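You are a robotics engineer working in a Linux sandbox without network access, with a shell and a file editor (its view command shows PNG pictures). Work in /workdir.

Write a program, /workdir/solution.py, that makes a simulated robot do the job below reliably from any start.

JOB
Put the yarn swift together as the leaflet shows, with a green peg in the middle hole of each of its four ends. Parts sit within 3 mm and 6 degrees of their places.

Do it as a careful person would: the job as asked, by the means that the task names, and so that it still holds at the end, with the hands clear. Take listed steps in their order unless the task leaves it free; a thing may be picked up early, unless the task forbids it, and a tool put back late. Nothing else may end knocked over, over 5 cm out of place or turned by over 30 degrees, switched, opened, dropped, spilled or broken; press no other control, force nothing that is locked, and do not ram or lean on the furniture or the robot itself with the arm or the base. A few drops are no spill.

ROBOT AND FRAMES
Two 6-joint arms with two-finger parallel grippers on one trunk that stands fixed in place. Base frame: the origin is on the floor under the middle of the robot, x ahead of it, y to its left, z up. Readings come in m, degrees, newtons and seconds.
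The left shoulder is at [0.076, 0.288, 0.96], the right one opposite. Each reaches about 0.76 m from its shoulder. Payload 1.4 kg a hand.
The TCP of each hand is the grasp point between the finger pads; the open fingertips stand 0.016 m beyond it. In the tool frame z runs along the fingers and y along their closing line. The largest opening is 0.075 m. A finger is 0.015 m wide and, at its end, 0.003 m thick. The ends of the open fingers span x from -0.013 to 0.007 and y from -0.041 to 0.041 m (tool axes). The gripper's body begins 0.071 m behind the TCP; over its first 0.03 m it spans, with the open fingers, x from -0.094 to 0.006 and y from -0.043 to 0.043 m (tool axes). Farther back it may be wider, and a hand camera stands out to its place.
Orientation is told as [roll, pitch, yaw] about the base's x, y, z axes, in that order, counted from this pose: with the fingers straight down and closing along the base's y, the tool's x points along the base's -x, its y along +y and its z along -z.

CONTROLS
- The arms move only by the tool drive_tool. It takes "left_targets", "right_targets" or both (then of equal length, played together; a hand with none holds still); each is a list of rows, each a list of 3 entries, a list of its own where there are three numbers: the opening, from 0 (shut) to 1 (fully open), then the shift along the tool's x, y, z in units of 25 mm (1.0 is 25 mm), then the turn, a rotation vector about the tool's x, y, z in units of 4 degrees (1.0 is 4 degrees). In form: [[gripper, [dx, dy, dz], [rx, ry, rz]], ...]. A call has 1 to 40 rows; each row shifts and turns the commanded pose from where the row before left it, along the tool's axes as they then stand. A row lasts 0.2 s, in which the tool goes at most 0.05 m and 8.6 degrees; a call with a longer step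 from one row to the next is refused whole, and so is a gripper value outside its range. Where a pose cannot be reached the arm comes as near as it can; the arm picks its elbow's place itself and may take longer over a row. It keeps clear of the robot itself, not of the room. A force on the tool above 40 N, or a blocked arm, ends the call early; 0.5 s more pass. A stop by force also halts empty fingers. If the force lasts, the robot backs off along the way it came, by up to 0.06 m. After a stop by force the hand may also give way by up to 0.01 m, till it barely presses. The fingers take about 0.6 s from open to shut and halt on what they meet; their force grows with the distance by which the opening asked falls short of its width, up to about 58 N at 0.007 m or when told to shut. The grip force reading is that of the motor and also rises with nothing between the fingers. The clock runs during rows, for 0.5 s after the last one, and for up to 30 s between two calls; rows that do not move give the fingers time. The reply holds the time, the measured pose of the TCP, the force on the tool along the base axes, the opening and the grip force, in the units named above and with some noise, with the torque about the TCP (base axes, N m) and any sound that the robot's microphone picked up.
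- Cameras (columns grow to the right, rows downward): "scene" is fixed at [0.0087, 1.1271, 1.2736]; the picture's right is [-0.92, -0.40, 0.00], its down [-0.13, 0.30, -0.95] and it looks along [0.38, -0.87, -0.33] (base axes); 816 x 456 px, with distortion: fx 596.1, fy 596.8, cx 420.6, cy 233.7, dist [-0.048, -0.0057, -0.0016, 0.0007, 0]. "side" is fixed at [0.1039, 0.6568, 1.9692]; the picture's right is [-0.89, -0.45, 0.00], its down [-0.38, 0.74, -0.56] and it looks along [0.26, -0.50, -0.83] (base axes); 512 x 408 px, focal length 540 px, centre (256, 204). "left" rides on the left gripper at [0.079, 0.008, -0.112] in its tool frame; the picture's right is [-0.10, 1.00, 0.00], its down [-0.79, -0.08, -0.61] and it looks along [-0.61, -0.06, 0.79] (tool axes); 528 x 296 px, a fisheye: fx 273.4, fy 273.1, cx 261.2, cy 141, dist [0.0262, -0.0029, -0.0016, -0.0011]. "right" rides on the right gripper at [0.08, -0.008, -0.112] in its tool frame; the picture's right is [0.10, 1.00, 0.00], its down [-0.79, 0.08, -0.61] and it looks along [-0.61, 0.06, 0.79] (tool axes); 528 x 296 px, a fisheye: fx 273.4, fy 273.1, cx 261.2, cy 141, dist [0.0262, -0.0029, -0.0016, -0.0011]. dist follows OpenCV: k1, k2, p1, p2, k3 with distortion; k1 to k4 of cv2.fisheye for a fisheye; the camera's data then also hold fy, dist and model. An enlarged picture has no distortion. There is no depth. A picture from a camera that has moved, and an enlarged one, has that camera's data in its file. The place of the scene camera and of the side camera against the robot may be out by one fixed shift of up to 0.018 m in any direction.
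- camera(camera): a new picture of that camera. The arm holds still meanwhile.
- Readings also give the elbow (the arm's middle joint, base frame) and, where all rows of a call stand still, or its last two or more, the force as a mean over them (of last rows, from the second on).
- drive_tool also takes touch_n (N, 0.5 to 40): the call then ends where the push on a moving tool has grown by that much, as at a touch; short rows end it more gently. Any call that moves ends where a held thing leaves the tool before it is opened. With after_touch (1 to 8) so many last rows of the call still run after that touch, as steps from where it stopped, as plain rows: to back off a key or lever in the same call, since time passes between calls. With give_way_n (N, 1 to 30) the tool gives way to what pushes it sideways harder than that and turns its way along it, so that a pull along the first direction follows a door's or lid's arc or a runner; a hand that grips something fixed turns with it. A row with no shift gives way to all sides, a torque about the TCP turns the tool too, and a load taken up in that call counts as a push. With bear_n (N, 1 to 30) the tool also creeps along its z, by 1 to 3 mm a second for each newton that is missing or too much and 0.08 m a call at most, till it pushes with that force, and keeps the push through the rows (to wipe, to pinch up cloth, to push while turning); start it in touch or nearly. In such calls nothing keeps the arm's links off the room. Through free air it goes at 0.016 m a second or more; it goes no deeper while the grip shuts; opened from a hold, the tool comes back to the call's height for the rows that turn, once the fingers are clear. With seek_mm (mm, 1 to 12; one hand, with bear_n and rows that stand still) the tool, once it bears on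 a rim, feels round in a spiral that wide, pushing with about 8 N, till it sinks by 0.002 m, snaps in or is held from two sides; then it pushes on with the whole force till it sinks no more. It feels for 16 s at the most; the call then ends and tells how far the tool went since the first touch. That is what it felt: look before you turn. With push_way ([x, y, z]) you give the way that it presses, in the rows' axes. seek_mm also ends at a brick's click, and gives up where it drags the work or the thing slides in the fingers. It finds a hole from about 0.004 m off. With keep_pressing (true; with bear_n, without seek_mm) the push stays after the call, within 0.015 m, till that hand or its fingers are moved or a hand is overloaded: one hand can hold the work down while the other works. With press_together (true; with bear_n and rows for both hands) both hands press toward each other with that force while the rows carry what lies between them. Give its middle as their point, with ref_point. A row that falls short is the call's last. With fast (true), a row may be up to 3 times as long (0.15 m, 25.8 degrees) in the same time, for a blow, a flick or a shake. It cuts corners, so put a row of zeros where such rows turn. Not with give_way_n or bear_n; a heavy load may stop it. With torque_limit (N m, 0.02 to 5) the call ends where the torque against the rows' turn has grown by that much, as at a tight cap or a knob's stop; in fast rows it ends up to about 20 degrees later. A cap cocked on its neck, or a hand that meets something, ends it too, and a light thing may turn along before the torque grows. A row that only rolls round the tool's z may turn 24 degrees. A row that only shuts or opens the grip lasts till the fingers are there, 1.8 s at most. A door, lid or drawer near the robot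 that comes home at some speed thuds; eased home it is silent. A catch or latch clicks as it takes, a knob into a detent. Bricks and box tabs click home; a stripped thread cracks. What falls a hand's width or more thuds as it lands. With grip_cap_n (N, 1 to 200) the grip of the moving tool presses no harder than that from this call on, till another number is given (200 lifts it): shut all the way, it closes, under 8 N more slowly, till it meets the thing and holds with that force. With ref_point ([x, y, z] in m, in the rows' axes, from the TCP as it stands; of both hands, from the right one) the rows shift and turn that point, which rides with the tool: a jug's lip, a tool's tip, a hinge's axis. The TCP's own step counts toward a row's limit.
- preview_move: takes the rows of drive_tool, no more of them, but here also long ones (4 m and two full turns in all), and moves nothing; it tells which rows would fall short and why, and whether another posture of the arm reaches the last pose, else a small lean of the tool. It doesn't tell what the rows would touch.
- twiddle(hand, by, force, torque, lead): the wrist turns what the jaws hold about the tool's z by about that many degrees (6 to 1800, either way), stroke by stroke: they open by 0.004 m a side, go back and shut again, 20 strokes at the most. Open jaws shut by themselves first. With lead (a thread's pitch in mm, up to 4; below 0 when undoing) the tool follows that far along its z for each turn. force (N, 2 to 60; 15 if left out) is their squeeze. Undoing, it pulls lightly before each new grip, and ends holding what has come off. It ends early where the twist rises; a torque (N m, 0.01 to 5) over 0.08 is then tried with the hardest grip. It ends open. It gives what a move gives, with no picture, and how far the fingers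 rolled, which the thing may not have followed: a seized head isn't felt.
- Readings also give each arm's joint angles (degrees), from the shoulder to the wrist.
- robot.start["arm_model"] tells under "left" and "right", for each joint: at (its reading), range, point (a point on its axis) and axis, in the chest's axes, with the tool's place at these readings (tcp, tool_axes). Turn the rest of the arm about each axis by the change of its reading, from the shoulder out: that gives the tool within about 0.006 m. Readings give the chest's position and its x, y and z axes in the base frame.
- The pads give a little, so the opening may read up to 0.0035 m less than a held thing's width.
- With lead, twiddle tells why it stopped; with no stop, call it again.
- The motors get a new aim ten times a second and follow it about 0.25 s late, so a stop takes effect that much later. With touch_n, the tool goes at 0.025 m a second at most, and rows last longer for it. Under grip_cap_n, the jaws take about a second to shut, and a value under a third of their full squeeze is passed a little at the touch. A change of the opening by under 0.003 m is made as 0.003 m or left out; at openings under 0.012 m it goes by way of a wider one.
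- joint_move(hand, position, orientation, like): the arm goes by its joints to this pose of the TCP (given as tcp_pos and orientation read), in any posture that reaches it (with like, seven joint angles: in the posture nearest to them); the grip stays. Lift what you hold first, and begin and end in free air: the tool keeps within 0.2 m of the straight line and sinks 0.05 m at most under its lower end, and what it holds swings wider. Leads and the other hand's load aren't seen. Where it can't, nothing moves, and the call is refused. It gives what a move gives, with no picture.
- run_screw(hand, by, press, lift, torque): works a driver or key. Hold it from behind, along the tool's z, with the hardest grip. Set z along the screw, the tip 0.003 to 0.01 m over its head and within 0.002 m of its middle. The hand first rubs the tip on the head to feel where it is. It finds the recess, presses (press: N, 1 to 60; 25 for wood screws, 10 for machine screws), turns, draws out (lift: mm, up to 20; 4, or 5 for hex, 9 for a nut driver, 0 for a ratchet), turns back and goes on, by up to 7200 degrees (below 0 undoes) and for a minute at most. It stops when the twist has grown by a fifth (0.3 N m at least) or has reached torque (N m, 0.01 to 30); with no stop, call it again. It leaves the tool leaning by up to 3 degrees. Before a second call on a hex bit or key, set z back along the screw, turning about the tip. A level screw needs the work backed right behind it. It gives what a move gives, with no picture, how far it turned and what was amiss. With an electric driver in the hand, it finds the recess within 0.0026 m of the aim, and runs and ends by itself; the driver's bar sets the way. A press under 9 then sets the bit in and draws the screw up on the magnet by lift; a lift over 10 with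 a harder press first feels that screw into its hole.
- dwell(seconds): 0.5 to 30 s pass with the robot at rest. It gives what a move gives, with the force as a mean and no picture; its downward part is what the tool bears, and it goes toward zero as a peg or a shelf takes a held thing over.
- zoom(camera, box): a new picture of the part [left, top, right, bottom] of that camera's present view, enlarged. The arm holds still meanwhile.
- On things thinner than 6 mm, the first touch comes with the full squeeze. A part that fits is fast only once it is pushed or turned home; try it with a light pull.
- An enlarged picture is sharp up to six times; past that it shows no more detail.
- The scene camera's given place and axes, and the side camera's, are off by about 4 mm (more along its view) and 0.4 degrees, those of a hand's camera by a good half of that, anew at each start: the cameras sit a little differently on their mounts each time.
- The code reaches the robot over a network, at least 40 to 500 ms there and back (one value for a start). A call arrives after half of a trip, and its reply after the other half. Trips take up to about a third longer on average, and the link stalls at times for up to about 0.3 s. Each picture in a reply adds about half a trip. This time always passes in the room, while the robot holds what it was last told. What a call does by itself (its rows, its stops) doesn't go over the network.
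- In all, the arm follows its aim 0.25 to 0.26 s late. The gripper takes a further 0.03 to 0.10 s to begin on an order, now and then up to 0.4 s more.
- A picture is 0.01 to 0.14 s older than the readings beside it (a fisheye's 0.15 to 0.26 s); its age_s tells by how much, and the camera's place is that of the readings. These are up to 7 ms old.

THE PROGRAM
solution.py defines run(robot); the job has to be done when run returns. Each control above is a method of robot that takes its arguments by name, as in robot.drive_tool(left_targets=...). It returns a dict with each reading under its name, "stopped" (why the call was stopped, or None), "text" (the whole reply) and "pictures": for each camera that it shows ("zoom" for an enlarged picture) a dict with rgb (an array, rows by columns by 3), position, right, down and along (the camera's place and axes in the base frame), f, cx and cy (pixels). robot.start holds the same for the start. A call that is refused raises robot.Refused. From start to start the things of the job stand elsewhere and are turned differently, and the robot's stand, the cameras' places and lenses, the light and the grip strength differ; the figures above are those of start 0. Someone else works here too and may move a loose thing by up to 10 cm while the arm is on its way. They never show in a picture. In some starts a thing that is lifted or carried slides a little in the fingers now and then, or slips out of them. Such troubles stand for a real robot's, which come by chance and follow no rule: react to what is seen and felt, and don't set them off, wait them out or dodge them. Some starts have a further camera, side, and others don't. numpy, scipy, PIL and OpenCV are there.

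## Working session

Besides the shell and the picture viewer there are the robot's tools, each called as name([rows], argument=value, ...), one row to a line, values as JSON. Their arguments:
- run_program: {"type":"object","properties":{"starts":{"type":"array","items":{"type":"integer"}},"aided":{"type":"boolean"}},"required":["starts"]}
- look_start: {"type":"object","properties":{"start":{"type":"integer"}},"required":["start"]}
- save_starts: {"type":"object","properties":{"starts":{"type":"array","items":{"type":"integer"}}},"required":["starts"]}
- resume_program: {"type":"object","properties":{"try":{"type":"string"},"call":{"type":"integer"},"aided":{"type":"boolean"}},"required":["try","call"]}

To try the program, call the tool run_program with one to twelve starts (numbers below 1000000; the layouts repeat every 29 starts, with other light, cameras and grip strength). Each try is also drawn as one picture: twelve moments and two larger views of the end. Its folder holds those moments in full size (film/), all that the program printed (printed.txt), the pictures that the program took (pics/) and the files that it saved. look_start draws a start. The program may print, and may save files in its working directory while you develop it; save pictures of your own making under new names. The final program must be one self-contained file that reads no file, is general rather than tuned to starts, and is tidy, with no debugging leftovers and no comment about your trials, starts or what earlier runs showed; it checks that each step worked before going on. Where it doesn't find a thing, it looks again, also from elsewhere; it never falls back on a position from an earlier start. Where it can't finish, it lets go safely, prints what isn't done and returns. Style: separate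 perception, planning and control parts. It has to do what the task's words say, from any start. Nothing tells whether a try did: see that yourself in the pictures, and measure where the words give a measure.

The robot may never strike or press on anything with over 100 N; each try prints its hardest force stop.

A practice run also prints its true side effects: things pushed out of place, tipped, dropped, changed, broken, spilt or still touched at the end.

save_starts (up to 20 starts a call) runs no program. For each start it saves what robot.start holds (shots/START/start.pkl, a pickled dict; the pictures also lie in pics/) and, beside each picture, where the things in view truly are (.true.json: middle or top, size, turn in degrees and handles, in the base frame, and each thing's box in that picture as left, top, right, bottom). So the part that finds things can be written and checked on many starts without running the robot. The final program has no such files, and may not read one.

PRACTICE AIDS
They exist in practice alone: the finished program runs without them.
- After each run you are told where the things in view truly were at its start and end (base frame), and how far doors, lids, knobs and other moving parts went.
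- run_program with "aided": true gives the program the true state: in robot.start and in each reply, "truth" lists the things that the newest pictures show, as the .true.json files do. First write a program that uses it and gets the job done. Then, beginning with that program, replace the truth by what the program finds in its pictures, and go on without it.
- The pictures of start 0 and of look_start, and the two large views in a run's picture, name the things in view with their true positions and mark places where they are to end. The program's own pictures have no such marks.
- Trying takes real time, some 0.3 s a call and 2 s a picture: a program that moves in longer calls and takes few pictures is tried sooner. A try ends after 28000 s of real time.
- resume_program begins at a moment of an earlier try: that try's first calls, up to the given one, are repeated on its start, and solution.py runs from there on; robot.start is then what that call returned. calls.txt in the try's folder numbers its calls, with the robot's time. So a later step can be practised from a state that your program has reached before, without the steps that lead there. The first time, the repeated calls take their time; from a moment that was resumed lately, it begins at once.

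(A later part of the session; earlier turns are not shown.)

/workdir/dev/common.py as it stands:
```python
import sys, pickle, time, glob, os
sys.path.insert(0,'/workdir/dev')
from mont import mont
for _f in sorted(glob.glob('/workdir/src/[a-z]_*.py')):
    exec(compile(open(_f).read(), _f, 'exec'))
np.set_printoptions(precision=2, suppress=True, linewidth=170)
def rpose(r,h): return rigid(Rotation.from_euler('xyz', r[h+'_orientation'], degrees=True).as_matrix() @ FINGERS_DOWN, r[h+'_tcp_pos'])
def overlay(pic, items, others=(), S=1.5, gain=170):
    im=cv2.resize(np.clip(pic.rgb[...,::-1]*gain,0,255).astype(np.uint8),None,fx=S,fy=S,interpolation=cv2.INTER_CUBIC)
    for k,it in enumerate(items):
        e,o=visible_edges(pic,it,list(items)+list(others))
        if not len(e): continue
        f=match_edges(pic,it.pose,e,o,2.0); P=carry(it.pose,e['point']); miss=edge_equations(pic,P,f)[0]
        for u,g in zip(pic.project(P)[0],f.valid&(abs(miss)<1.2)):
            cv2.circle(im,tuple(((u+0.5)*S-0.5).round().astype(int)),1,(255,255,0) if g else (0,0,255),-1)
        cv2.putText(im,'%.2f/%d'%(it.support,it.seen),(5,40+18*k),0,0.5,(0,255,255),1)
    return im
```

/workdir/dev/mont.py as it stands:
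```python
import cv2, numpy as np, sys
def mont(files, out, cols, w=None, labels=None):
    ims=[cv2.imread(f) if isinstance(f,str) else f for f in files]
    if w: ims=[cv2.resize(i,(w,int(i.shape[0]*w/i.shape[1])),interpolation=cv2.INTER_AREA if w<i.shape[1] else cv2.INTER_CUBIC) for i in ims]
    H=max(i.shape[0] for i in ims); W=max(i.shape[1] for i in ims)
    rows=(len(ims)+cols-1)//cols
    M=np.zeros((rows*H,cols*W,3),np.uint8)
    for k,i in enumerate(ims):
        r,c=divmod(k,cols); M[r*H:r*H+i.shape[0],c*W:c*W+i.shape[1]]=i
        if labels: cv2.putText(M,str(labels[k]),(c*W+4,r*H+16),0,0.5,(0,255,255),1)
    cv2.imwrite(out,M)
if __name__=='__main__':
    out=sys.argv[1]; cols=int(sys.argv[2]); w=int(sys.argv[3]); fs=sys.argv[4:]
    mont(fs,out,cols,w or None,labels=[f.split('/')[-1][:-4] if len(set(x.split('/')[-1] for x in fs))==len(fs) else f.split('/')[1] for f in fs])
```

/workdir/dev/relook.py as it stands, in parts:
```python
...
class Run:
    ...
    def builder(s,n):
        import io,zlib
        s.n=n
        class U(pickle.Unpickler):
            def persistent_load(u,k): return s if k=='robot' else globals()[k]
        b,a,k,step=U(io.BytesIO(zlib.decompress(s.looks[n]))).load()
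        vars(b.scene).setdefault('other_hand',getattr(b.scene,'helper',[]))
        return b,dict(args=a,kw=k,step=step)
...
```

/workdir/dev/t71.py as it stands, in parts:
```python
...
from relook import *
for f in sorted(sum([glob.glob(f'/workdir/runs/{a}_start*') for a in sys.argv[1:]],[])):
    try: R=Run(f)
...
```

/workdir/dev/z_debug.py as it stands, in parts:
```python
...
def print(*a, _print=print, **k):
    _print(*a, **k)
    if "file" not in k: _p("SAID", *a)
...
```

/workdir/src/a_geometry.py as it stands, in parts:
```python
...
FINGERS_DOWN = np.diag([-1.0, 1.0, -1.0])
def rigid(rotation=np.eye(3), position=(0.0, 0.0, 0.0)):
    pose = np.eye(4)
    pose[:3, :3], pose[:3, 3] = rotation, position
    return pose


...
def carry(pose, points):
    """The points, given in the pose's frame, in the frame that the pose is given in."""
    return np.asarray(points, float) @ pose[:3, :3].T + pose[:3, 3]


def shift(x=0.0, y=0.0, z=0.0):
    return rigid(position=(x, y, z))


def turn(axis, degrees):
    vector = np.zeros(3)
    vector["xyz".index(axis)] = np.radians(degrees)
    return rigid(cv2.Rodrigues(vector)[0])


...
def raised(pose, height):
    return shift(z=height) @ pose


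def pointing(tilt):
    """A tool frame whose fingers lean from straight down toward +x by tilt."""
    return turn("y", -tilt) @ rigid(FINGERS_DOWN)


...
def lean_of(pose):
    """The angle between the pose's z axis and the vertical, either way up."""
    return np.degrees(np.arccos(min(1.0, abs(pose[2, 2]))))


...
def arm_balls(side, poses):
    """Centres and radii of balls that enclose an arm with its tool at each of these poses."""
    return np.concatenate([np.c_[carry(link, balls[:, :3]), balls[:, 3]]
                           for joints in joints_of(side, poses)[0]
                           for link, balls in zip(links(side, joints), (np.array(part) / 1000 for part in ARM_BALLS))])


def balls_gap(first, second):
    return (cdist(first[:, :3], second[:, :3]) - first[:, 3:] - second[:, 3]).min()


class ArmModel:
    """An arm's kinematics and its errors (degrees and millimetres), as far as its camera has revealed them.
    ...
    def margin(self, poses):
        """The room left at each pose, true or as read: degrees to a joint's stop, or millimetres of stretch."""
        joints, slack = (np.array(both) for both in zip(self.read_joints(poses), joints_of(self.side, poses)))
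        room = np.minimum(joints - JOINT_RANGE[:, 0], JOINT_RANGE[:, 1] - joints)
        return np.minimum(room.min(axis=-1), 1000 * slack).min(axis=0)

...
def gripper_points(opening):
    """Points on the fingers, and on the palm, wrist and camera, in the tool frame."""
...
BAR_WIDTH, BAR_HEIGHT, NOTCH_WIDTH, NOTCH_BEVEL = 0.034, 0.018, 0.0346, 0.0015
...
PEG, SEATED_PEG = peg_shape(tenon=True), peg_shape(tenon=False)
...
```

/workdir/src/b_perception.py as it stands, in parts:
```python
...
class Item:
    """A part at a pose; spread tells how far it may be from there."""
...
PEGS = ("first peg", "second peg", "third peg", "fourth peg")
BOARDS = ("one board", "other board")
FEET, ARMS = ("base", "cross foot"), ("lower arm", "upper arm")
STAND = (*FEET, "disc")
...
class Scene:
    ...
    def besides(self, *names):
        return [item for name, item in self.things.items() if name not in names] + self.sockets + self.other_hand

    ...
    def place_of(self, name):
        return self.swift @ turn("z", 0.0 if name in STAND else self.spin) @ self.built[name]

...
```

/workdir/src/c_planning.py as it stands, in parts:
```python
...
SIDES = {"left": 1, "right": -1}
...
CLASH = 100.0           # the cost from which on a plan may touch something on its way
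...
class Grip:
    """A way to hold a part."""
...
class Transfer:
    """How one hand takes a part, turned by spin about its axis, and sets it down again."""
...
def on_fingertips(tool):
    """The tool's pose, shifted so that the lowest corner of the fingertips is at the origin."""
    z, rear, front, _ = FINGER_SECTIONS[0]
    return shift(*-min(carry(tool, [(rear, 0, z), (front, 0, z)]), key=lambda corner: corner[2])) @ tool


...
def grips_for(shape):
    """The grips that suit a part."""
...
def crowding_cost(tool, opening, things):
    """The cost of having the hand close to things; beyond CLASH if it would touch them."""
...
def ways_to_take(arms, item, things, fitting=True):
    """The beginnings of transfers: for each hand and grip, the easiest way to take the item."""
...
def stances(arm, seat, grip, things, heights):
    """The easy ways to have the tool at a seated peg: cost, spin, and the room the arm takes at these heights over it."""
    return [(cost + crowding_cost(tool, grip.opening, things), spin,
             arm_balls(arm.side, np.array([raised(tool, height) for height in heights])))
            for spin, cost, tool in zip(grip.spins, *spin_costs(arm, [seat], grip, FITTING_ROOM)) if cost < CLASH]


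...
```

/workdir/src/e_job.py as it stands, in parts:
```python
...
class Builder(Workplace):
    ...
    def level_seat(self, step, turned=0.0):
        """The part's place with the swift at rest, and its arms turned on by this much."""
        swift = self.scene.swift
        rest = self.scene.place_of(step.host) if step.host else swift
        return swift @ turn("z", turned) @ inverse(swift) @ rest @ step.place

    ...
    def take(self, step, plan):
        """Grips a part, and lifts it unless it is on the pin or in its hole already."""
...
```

```bash
cd /workdir/dev; cat > t73.py <<'EOF'
"""feasibility of pressing the hub while the other hand fits each peg"""
from relook import *
def hub_grips(): return [Grip(on_fingertips(pointing(t)), 0.01, 0.018, 0.012, tuple(range(0,360,15)), ((t-25)/12)**2) for t in (10,20,28,35,42)]
def plan2(arms,takes,seat,hub,things,others):
    best,limit=None,CLASH
    for worker,helper in itertools.permutations(arms):
        puts=[(replace(take,seat_spin=spin,cost=take.cost+cost),balls) for take in takes if take.arm is worker and take.grip.fine and take.cost<CLASH
              for cost,spin,balls in stances(worker,seat,take.grip,things,(0.0,0.06,0.12))]
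        holds=[(Transfer(helper,grip,spin,spin,0.5*(cost+grip.cost)),balls) for grip in hub_grips() if puts for cost,spin,balls in stances(helper,hub,grip,others,(0.0,0.05))]
        for (put,a),(hold,b) in itertools.product(puts,holds):
            if put.cost+hold.cost<limit:
                gap=balls_gap(a,b); cost=put.cost+hold.cost+1000*max(0,0.04-gap)
                if gap>0.012 and cost<limit: best,limit=(replace(put,cost=cost),hold,gap),cost
    return best
for f in sorted(sum([glob.glob(f'/workdir/runs/{a}_start*') for a in sys.argv[1:]],[])):
    try: R=Run(f)
    except Exception: continue
    ks=[k for k in sorted(R.looks,reverse=True) if k<0 and 'peg' in R.builder(k)[1]['step'].name]
    if not ks: continue
    b,L=R.builder(ks[0]); sc=b.scene
    seats=[b.level_seat(s) for s in b.steps]; hub=sc.place_of('upper arm')@shift(z=BAR_HEIGHT/2)
    out=[]
    for k,s in enumerate(b.steps):
        seated=[Item(SEATED_PEG,seats[j]) for j in range(4) if j!=k]
        things=sc.besides(*PEGS)+seated
        takes=ways_to_take(b.arms,sc.things[s.name],sc.besides(s.name))
        p=plan2(b.arms,takes,seats[k],hub,things,sc.besides(*PEGS,*STAND,*ARMS)+seated)
        d=seats[k][:2,3]-hub[:2,3]
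        out.append('%4.0f°:'%np.degrees(np.arctan2(d[1],d[0]))+('%s%2.0f/%2.0f c%2.0f g%2.0f'%(p[0].arm.side[0],lean_of(p[0].grip.tool),lean_of(p[1].grip.tool),p[0].cost,1000*p[2]) if p else '   none       '))
    print(f[-3:],hub[:2,3],' | '.join(sorted(out)))
EOF
time python3 t73.py 050 049
```

```text
t60 [0.42 0.06]   46°:l42/42 c33 g29 |  -44°:r28/42 c33 g23 |  136°:l42/42 c34 g30 | -134°:r35/42 c26 g28
t65 [ 0.33 -0.  ]   61°:l35/42 c38 g28 |  -29°:r20/42 c27 g23 |  151°:l42/42 c44 g29 | -119°:r35/42 c30 g28
t76 [0.4  0.05]   29°:l42/42 c50 g22 |  -61°:r20/42 c26 g23 |  119°:l35/42 c32 g28 | -151°:r42/10 c29 g24
t88 [ 0.41 -0.01]   15°:   none        |  -75°:r20/42 c26 g26 |  105°:l42/42 c42 g30 | -165°:r35/42 c31 g17
t89 [0.42 0.06]   45°:l42/42 c33 g29 |  -45°:r28/42 c34 g23 |  135°:l42/42 c34 g30 | -135°:r35/42 c26 g28
t90 [0.45 0.03]   30°:l42/42 c51 g22 |  -60°:r20/42 c27 g23 |  120°:   none        | -150°:r35/42 c29 g17
t91 [ 0.51 -0.04]    0°:   none        |   90°:   none        |  -90°:r20/42 c27 g23 | -180°:   none       
t93 [0.39 0.06]   31°:l42/42 c42 g22 |  -59°:r20/42 c28 g23 |  121°:l35/42 c33 g28 | -149°:r42/10 c30 g25
t94 [0.36 0.  ]   60°:l42/42 c42 g30 |  -30°:r20/42 c28 g23 |  150°:l35/42 c40 g28 | -120°:r35/42 c29 g28
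t95 [0.38 0.01]   33°:l42/42 c42 g29 |  -57°:r20/42 c28 g26 |  123°:l35/42 c36 g28 | -147°:r35/42 c27 g28
100 [0.45 0.01]    0°:   none        |   90°:   none        |  -90°:r20/42 c27 g23 | -180°:   none       
101 [0.44 0.05]   45°:l42/42 c34 g29 |  -45°:r42/42 c30 g29 |  135°:l42/42 c48 g30 | -135°:r35/42 c27 g28
102 [ 0.4  -0.01]   16°:   none        |  -74°:r20/42 c26 g23 |  106°:l42/42 c59 g30 | -164°:r35/42 c31 g17
103 [0.36 0.02]    0°:r28/42 c32 g23 |   90°:l42/42 c39 g30 |  -90°:r10/42 c26 g24 | -180°:l35/42 c49 g17
104 [0.42 0.05]   45°:l42/42 c49 g29 |  -45°:r20/42 c28 g23 |  135°:l35/42 c31 g28 | -135°:r35/42 c27 g28
t65 [ 0.34 -0.  ]   60°:l35/42 c38 g28 |  -30°:r20/42 c27 g23 |  150°:l42/42 c44 g31 | -120°:r35/42 c30 g28
t87 [ 0.45 -0.09]    0°:r28/42 c48 g13 |   90°:   none        |  -90°:r20/42 c27 g23 | -180°:   none       
t92 [ 0.43 -0.06]   15°:   none        |  -75°:r20/42 c26 g23 |  105°:   none        | -165°:r35/42 c35 g17
t96 [0.42 0.01]   15°:   none        |  -75°:r20/42 c26 g23 |  105°:   none        | -165°:r35/42 c34 g17
t97 [ 0.35 -0.07]   -8°:r20/42 c29 g23 |   82°:   none        |  -98°:r10/42 c26 g25 |  172°:   none       
t98 [ 0.5  -0.03]   15°:   none        |  -75°:r20/42 c27 g23 |  105°:   none        | -165°:   none       
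t99 [0.44 0.04]   10°:   none        |  -80°:r20/42 c27 g23 |  100°:   none        | -170°:   none       
real	0m55.926s
user	0m55.739s
sys	0m0.194s
```

```bash
cd /workdir; grep -ln "preview_move\|BALLS" dev/*.py | xargs ls -lt | head; grep -h "too near\|itself\|own body\|other arm" runs/*/trace.txt runs/*/printed.txt 2>/dev/null | cut -c1-220 | sort | uniq -c | sort -rn | head -10; ls -t dev/*.py | head -30 | tr '\n' ' '
```

```text
-rw-r--r-- 1 agent agent 7873 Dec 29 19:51 dev/e1.py
-rw-r--r-- 1 agent agent 1479 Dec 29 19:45 dev/x5.py
      1 right hand would fall short: row 28, 29, 30, 31, 32, 33, 34, 35, 36, 37, 38 (row 28: the arm would meet the other arm; short by 0.003 m and 0.0 degrees; no clear posture reaches the last pose from here) ['stopped', 'text
      1    !! 98 right hand would fall short: row 30, 31, 32, 33, 34, 35, 36, 37, 38 (row 30: the arm would meet the other arm; short by 0.008 m and 0.0 degrees; no clear posture reaches the last pose from here; it do
      1    !! 97 right hand would fall short: row 32 (row 32: the arm would meet the other arm; short by 0.004 m and 0.0 degrees; another posture of the arm reaches the last pose)
      1    !! 96 right hand would fall short: row 32, 33, 34, 35, 36, 37, 38 (row 32: the arm would meet the other arm; short by 0.01 m and 0.0 degrees; no clear posture reaches the last pose from here; it does with t
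      1    !! 958 left hand out of reach, approached as far as the arm can: row 6 (row 6: the arm would meet the other arm; short by 0.012 m and 0.0 degrees)
      1    !! 95 right hand would fall short: row 31, 32, 33, 34, 35, 36, 37, 38 (row 31: the arm would meet the other arm; short by 0.003 m and 0.0 degrees; no clear posture reaches the last pose from here)
      1    !! 940 left hand out of reach, approached as far as the arm can: row 2 (row 2: the arm would meet the other arm; short by 0.005 m and 0.0 degrees)
      1    !! 938 left hand out of reach, approached as far as the arm can: row 2 (row 2: the arm would meet the other arm; short by 0.004 m and 0.0 degrees)
      1    !! 936 left hand out of reach, approached as far as the arm can: row 2 (row 2: the arm would meet the other arm; short by 0.005 m and 0.0 degrees)
      1    !! 934 left hand out of reach, approached as far as the arm can: row 8 (row 8: the arm would meet the other arm; short by 0.009 m and 0.0 degrees)
dev/t73.py dev/bench2.py dev/bench_lib.py dev/bench1.py dev/t72.py dev/t71.py dev/relook.py dev/z_debug.py dev/t70.py dev/t69.py dev/t68.py dev/t67.py dev/t66.py dev/t65.py dev/x7.py dev/t64.py dev/t63.py dev/t62.py dev/t61.py dev/t60.py dev/x6.py dev/e3.py dev/t52.py dev/e2.py dev/e1.py dev/t57.py dev/t56.py dev/t55.py dev/x5.py dev/x4.py 
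```

```bash
cd /workdir; cat dev/x5.py; cat dev/x4.py | head -60; for f in t55 t56 t57; do echo "--- $f"; head -30 dev/$f.py | cut -c1-220; done; grep -l "meet the other arm" runs/*/trace.txt
```

```text
def experiment(b):
    rng=np.random.default_rng(1); robot=b.hands['left'].robot; out=[]
    def pose_at(side,p):
        for _ in range(200):
            away=p-ARM_ROOT[side]; T=level(*p,np.degrees(np.arctan2(away[1],away[0]))+rng.uniform(-70,70))@pointing(rng.uniform(10,42))
            if b.hands[side].arm.margin(T)>12: return T
    def rows(poses):
        st=[untwist(inverse(a)@c) for a,c in zip(poses,poses[1:])]
        return [[0.2,(s[:3]/ROW_SHIFT).tolist(),(np.degrees(s[3:])/ROW_TURN).tolist()] for s in st]
    while len(out)<260:
        c=np.array([rng.uniform(0.36,0.52),rng.uniform(-0.06,0.06),0.85]); a=rng.uniform(-100,100); d=0.105*np.array([-np.sin(np.radians(a)),np.cos(np.radians(a)),0])
        L,R=pose_at('left',c+d),pose_at('right',c-d)
        if L is None or R is None: continue
        R=raised(R,rng.uniform(-0.05,0.14))
        Rs=[shift(y=-0.16+0.009*k)@R for k in range(36)]
        Rs=[p for p in itertools.takewhile(lambda p:b.hands['right'].arm.margin(p)>4,Rs)]
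        if len(Rs)<20: continue
        pl=[b.hands['left'].aim,shift(0,0.15,0.05)@L,L]+[L]*len(Rs); pr=[b.hands['right'].aim,shift(0,-0.1,0.03)@Rs[0],Rs[0]]+Rs
        try: r=robot.preview_move(left_targets=rows(pl),right_targets=rows(pr)); t=r['text']
        except robot.Refused as e: t='REF '+str(e)
        out.append((pl,pr,t))
        if len(out)<4: _p(t, list(r))
    _pickle.dump(out,open('prev.pkl','wb'))
Builder.build=experiment
Builder.withdraw=lambda self: None
def experiment(b):
    hand, scene = b.hand, b.scene
    step=[s for s in b.steps if s.name==b.load.name][0]
    def rough(tag,off,push):
        for h in (0.03,0.021,0.02):
            b.measure(step); hand.nudge(b.tool_at(b.level_seat(step)@shift(off),h))
        b.measure(step)
        hand.nudge(b.tool_at(b.level_seat(step)@shift(off),0.017-push),pace=0.004); show(tag+' push'); b.measure(step)
        for k in (0.0,-0.7):
            hand.nudge(b.tool_at(b.level_seat(step)@shift(k*off),0.017-push-0.002),pace=0.004,touching=True); show(tag+' slide'); m=b.measure(step)
            if m.height<0.014: break
        watch(b,'  wait',1)
        hand.nudge(b.tool_at(b.level_seat(step),0.022),pace=0.003); show('  out')
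    for off,push in itertools.product((0.0012,-0.0012,0.0022,-0.0022),(0.003,0.006,0.009)):
        rough('held %.1f %.0f'%(off*1000,push*1000),off,push)
    hand.nudge(b.tool_at(b.level_seat(step),0.09)); b.dismiss_helper()
    for off,push in itertools.product((0.0012,-0.0012,0.0022,-0.0022),(0.003,0.006)):
        rough('free %.1f %.0f'%(off*1000,push*1000),off,push)
Builder.build=experiment
--- t55
from common import *
import re
from scipy.optimize import least_squares
D=pickle.load(open('/workdir/runs/038_start0/prev.pkl','rb'))
B=[];FREE=[]
for pl,pr,t in D:
    m=re.match(r'right hand would fall short: row [\d, ]+\(row (\d+): the arm would meet the other arm; short by ([\d.]+) m',t)
    if m and int(m[1])>4 and 'left' not in t:
        k=int(m[1]); B.append((pl[k],shift(y=-float(m[2]))@pr[k]))
    elif t.startswith('every'): FREE.append((pl[-1],pr[-1]))
print(len(B),len(FREE))
def spheres(side,pose,P):
    sw,sh,el,pi,ro,sp=joints_of(side,pose)[0]
    E=level(*ARM_ROOT[side],sw)@shift(SHOULDER_OUT)@turn('y',sh)@shift(z=UPPER_ARM)@turn('y',el-90)
    pitch=carry(E,(FOREARM[0],0,FOREARM[1])); 
    pts=np.r_[np.linspace(E[:3,3],pitch,6),carry(pose,[(-0.044,0,-0.2),(-0.044,0,-0.16),(-0.044,0,-0.11),(-0.044,0,-0.075),(-0.02,0,-0.02),(0.03,0,-0.115),(0.075,0,-0.112)])]
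    return pts,np.r_[[P[0]]*5,P[1],P[2],P[2],P[3],P[3],P[4],P[5],P[5]]
def gap(L,R,P):
    (a,ra),(b,rb)=spheres('left',L,P),spheres('right',R,P)
    G=np.linalg.norm(a[:,None]-b,axis=2)-ra[:,None]-rb; return G.min(),np.unravel_index(G.argmin(),G.shape)
P=least_squares(lambda P:[gap(L,R,P)[0] for L,R in B],[0.045,0.045,0.045,0.06,0.03,0.03],loss='soft_l1',f_scale=0.005).x
print(P*1000); g=np.array([gap(L,R,P)[0] for L,R in B])*1000; print(np.percentile(g,[0,2,10,50,90,98,100]))
import collections
C=collections.defaultdict(list)
for (L,R),x in zip(B,g): C[tuple(sorted(map(int,gap(L,R,P)[1])))].append(x)
for k,v in sorted(C.items()): print(k,len(v),np.round([min(v),np.median(v),max(v)]))
print(np.sort([gap(L,R,P)[0]*1000 for L,R in FREE]))
--- t56
exec(open('t55.py').read().split('def spheres')[0])
def frames(side,pose):
    sw,sh,el,pi,ro,sp=joints_of(side,pose)[0]
    E=level(*ARM_ROOT[side],sw)@shift(SHOULDER_OUT)@turn('y',sh)@shift(z=UPPER_ARM)@turn('y',el-90)
    P=E@shift(FOREARM[0],0,FOREARM[1])@turn('y',pi-90)
    return np.array([E,P,pose])
S=B+FREE; nb=len(B)
FL=np.array([frames('left',L) for L,R in S]); FR=np.array([frames('right',R) for L,R in S])
# link, x, z, r
INIT=np.array([(0,0,0,.045),(0,.06,.05,.04),(0,.12,.06,.035),(0,.18,.06,.035),(0,.245,.06,.045),(1,0,-.04,.04),(1,0.0,-0.074,.04),(2,-.044,-.15,.04),(2,-.044,-.08,.06),(2,-.02,-.02,.03),(2,.075,-.112,.03)])
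link=INIT[:,0].astype(int)
def gaps(P,soft=0):
    P=P.reshape(-1,3); c=np.c_[P[:,0],0*P[:,0],P[:,1],np.ones(len(P))]
    a=np.einsum('nkij,kj->nki',FL[:,link],c)[...,:3]; b=np.einsum('nkij,kj->nki',FR[:,link],c)[...,:3]
    G=(np.linalg.norm(a[:,:,None]-b[:,None],axis=3)-P[:,2][:,None]-P[:,2]).reshape(len(a),-1)
    return G.min(1) if not soft else -soft*np.log(np.exp(-G/soft).sum(1))
rng=np.random.default_rng(0); best=None
for t in range(12):
    P=INIT[:,1:].ravel()+rng.normal(0,0.015,INIT[:,1:].size)*(t>0)
    for soft in (0.01,0.003,0):
        def res(P):
            g=gaps(P,soft); return np.r_[g[:nb],np.minimum(g[nb:],0),0.05*(P-INIT[:,1:].ravel())]
        r=least_squares(res,P,loss='soft_l1',f_scale=0.01); P=r.x
    if best is None or r.cost<best[0]: best=r.cost,P
P=best[1]; print(np.c_[link,P.reshape(-1,3)*1000].round(0)); g=gaps(P)*1000
print(np.percentile(g[:nb],[0,2,10,50,90,98,100]),np.sort(g[nb:])[:8])
--- t57
exec(open('t56.py').read().split('# link')[0])
def G_of(link,P):
    c=np.c_[P[:,:3],np.ones(len(P))]
    a=np.einsum('nkij,kj->nki',FL[:,link],c)[...,:3]; b=np.einsum('nkij,kj->nki',FR[:,link],c)[...,:3]
    return (np.linalg.norm(a[:,:,None]-b[:,None],axis=3)-P[:,3][:,None]-P[:,3])
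def test(M):
    M=np.array(M,float); G=G_of(M[:,0].astype(int),M[:,1:]/1000)*1000; g=G.reshape(len(G),-1).min(1)
    print(np.percentile(g[:nb],[0,2,10,50,90,98,100]))
    for k in np.argsort(-g[:nb])[:8]: print('  ',round(g[k]),[int(x) for x in np.unravel_index(G[k].argmin(),G[k].shape)],end='')
    print()
for x,y,z,r in ((-44,40,-85,45),(-70,40,-85,35),(-20,40,-85,35),(-44,0,-85,75),(-80,0,-85,45),(0,0,-85,45),(-44,60,-85,30)):
  print(x,y,z,r)
  test([(0,0,0,60,88),(0,90,0,65,50),(0,165,0,68,42),(0,250,0,60,52),(1,0,0,-60,40),(1,73,0,-65,42),(2,-44,0,-140,40),(2,x,y,z,r),(2,x,-y,z,r),(2,-5,0,-15,45),(2,75,0,-115,25)])
runs/036_start14/trace.txt
runs/036_start17/trace.txt
runs/036_start34/trace.txt
runs/038_start0/trace.txt
runs/040_start14/trace.txt
runs/040_start34/trace.txt
runs/040_start38/trace.txt
runs/045_start32/trace.txt
runs/045_start35/trace.txt
runs/045_start60/trace.txt
runs/045_start61/trace.txt
runs/045_start64/trace.txt
runs/045_start65/trace.txt
```

```bash
cd /workdir/dev; cat > t74.py <<'EOF'
"""feasibility of pressing the hub (any lean) while the right hand fits a peg at each bearing"""
from common import *
arms={s:ArmModel(s) for s in SIDES}
tipc=np.array([(x,y,0.016) for x in (-0.013,0.005) for y in (-0.003,0.003)])
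ORI=[]
for az in range(0,360,20):
  for lean in (15,28,40,50,60):
    for spin in range(0,360,30):
        T=turn('z',az)@turn('y',-lean)@turn('z',spin)@rigid(FINGERS_DOWN)
        c=carry(T,tipc); T=shift(*-c[c[:,2].argmin()])@T
        f,b=(carry(T,p) for p in gripper_points(0.0))
        if b[:,2].min()>0.015: ORI.append((az,lean,spin,T))
TT=np.array([o[3] for o in ORI]); print(len(ORI))
for hub in ((0.36,0.02),(0.42,0.03),(0.42,-0.04),(0.5,-0.03)):
  H=np.array([*hub,0.788]); row=[]
  for a in range(-180,180,15):
    d=np.array([np.cos(np.radians(a)),np.sin(np.radians(a)),0]); seat=shift(*H+0.105*d)
    seated=[Item(SEATED_PEG,shift(*H+0.105*np.array([np.cos(np.radians(a+k)),np.sin(np.radians(a+k)),0]))) for k in (90,180,270)]
    tools=shift(*H-0.011*d)@TT
    ok=np.minimum(arms['left'].margin(tools),arms['left'].margin(raised(tools,0.04)))>10
    idx=[k for k in np.flatnonzero(ok) if crowding_cost(tools[k],0.0,seated)<10]
    hb=[arm_balls('left',tools[k][None]) for k in idx]
    best=(-1,)
    for grip in grips_for(SEATED_PEG):
        for cost,spin,balls in stances(arms['right'],seat,grip,seated,(0.0,0.06,0.12)):
            if cost>25: continue
            for k,b in zip(idx,hb):
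                g=balls_gap(balls,b)
                if g>best[0]: best=(g,lean_of(grip.tool),*ORI[k][:3])
    row.append('%d:%.0f'%(a,1000*best[0]))
  print(hub,' '.join(row),flush=True)
EOF
time python3 t74.py
```

```text
630
(0.36, 0.02) -180:23 -165:43 -150:49 -135:48 -120:48 -105:48 -90:49 -75:46 -60:42 -45:28 -30:35 -15:39 0:41 15:41 30:34 45:33 60:11 75:11 90:3 105:-7 120:-17 135:-16 150:-3 165:21
(0.42, 0.03) -180:23 -165:42 -150:49 -135:48 -120:48 -105:48 -90:49 -75:48 -60:42 -45:40 -30:28 -15:22 0:27 15:11 30:3 45:6 60:-15 75:-6 90:-6 105:-21 120:-24 135:-17 150:-9 165:16
(0.42, -0.04) -180:23 -165:43 -150:39 -135:45 -120:48 -105:48 -90:49 -75:46 -60:42 -45:28 -30:28 -15:32 0:36 15:34 30:27 45:14 60:11 75:11 90:5 105:-19 120:-17 135:-16 150:-1 165:22
(0.5, -0.03) -180:22 -165:43 -150:41 -135:31 -120:42 -105:40 -90:49 -75:47 -60:41 -45:39 -30:19 -15:13 0:11 15:-15 30:-17 45:-27 60:-25 75:-27 90:-10 105:-29 120:-24 135:-24 150:-23 165:3
real	0m37.225s
user	0m37.337s
sys	0m0.040s
```

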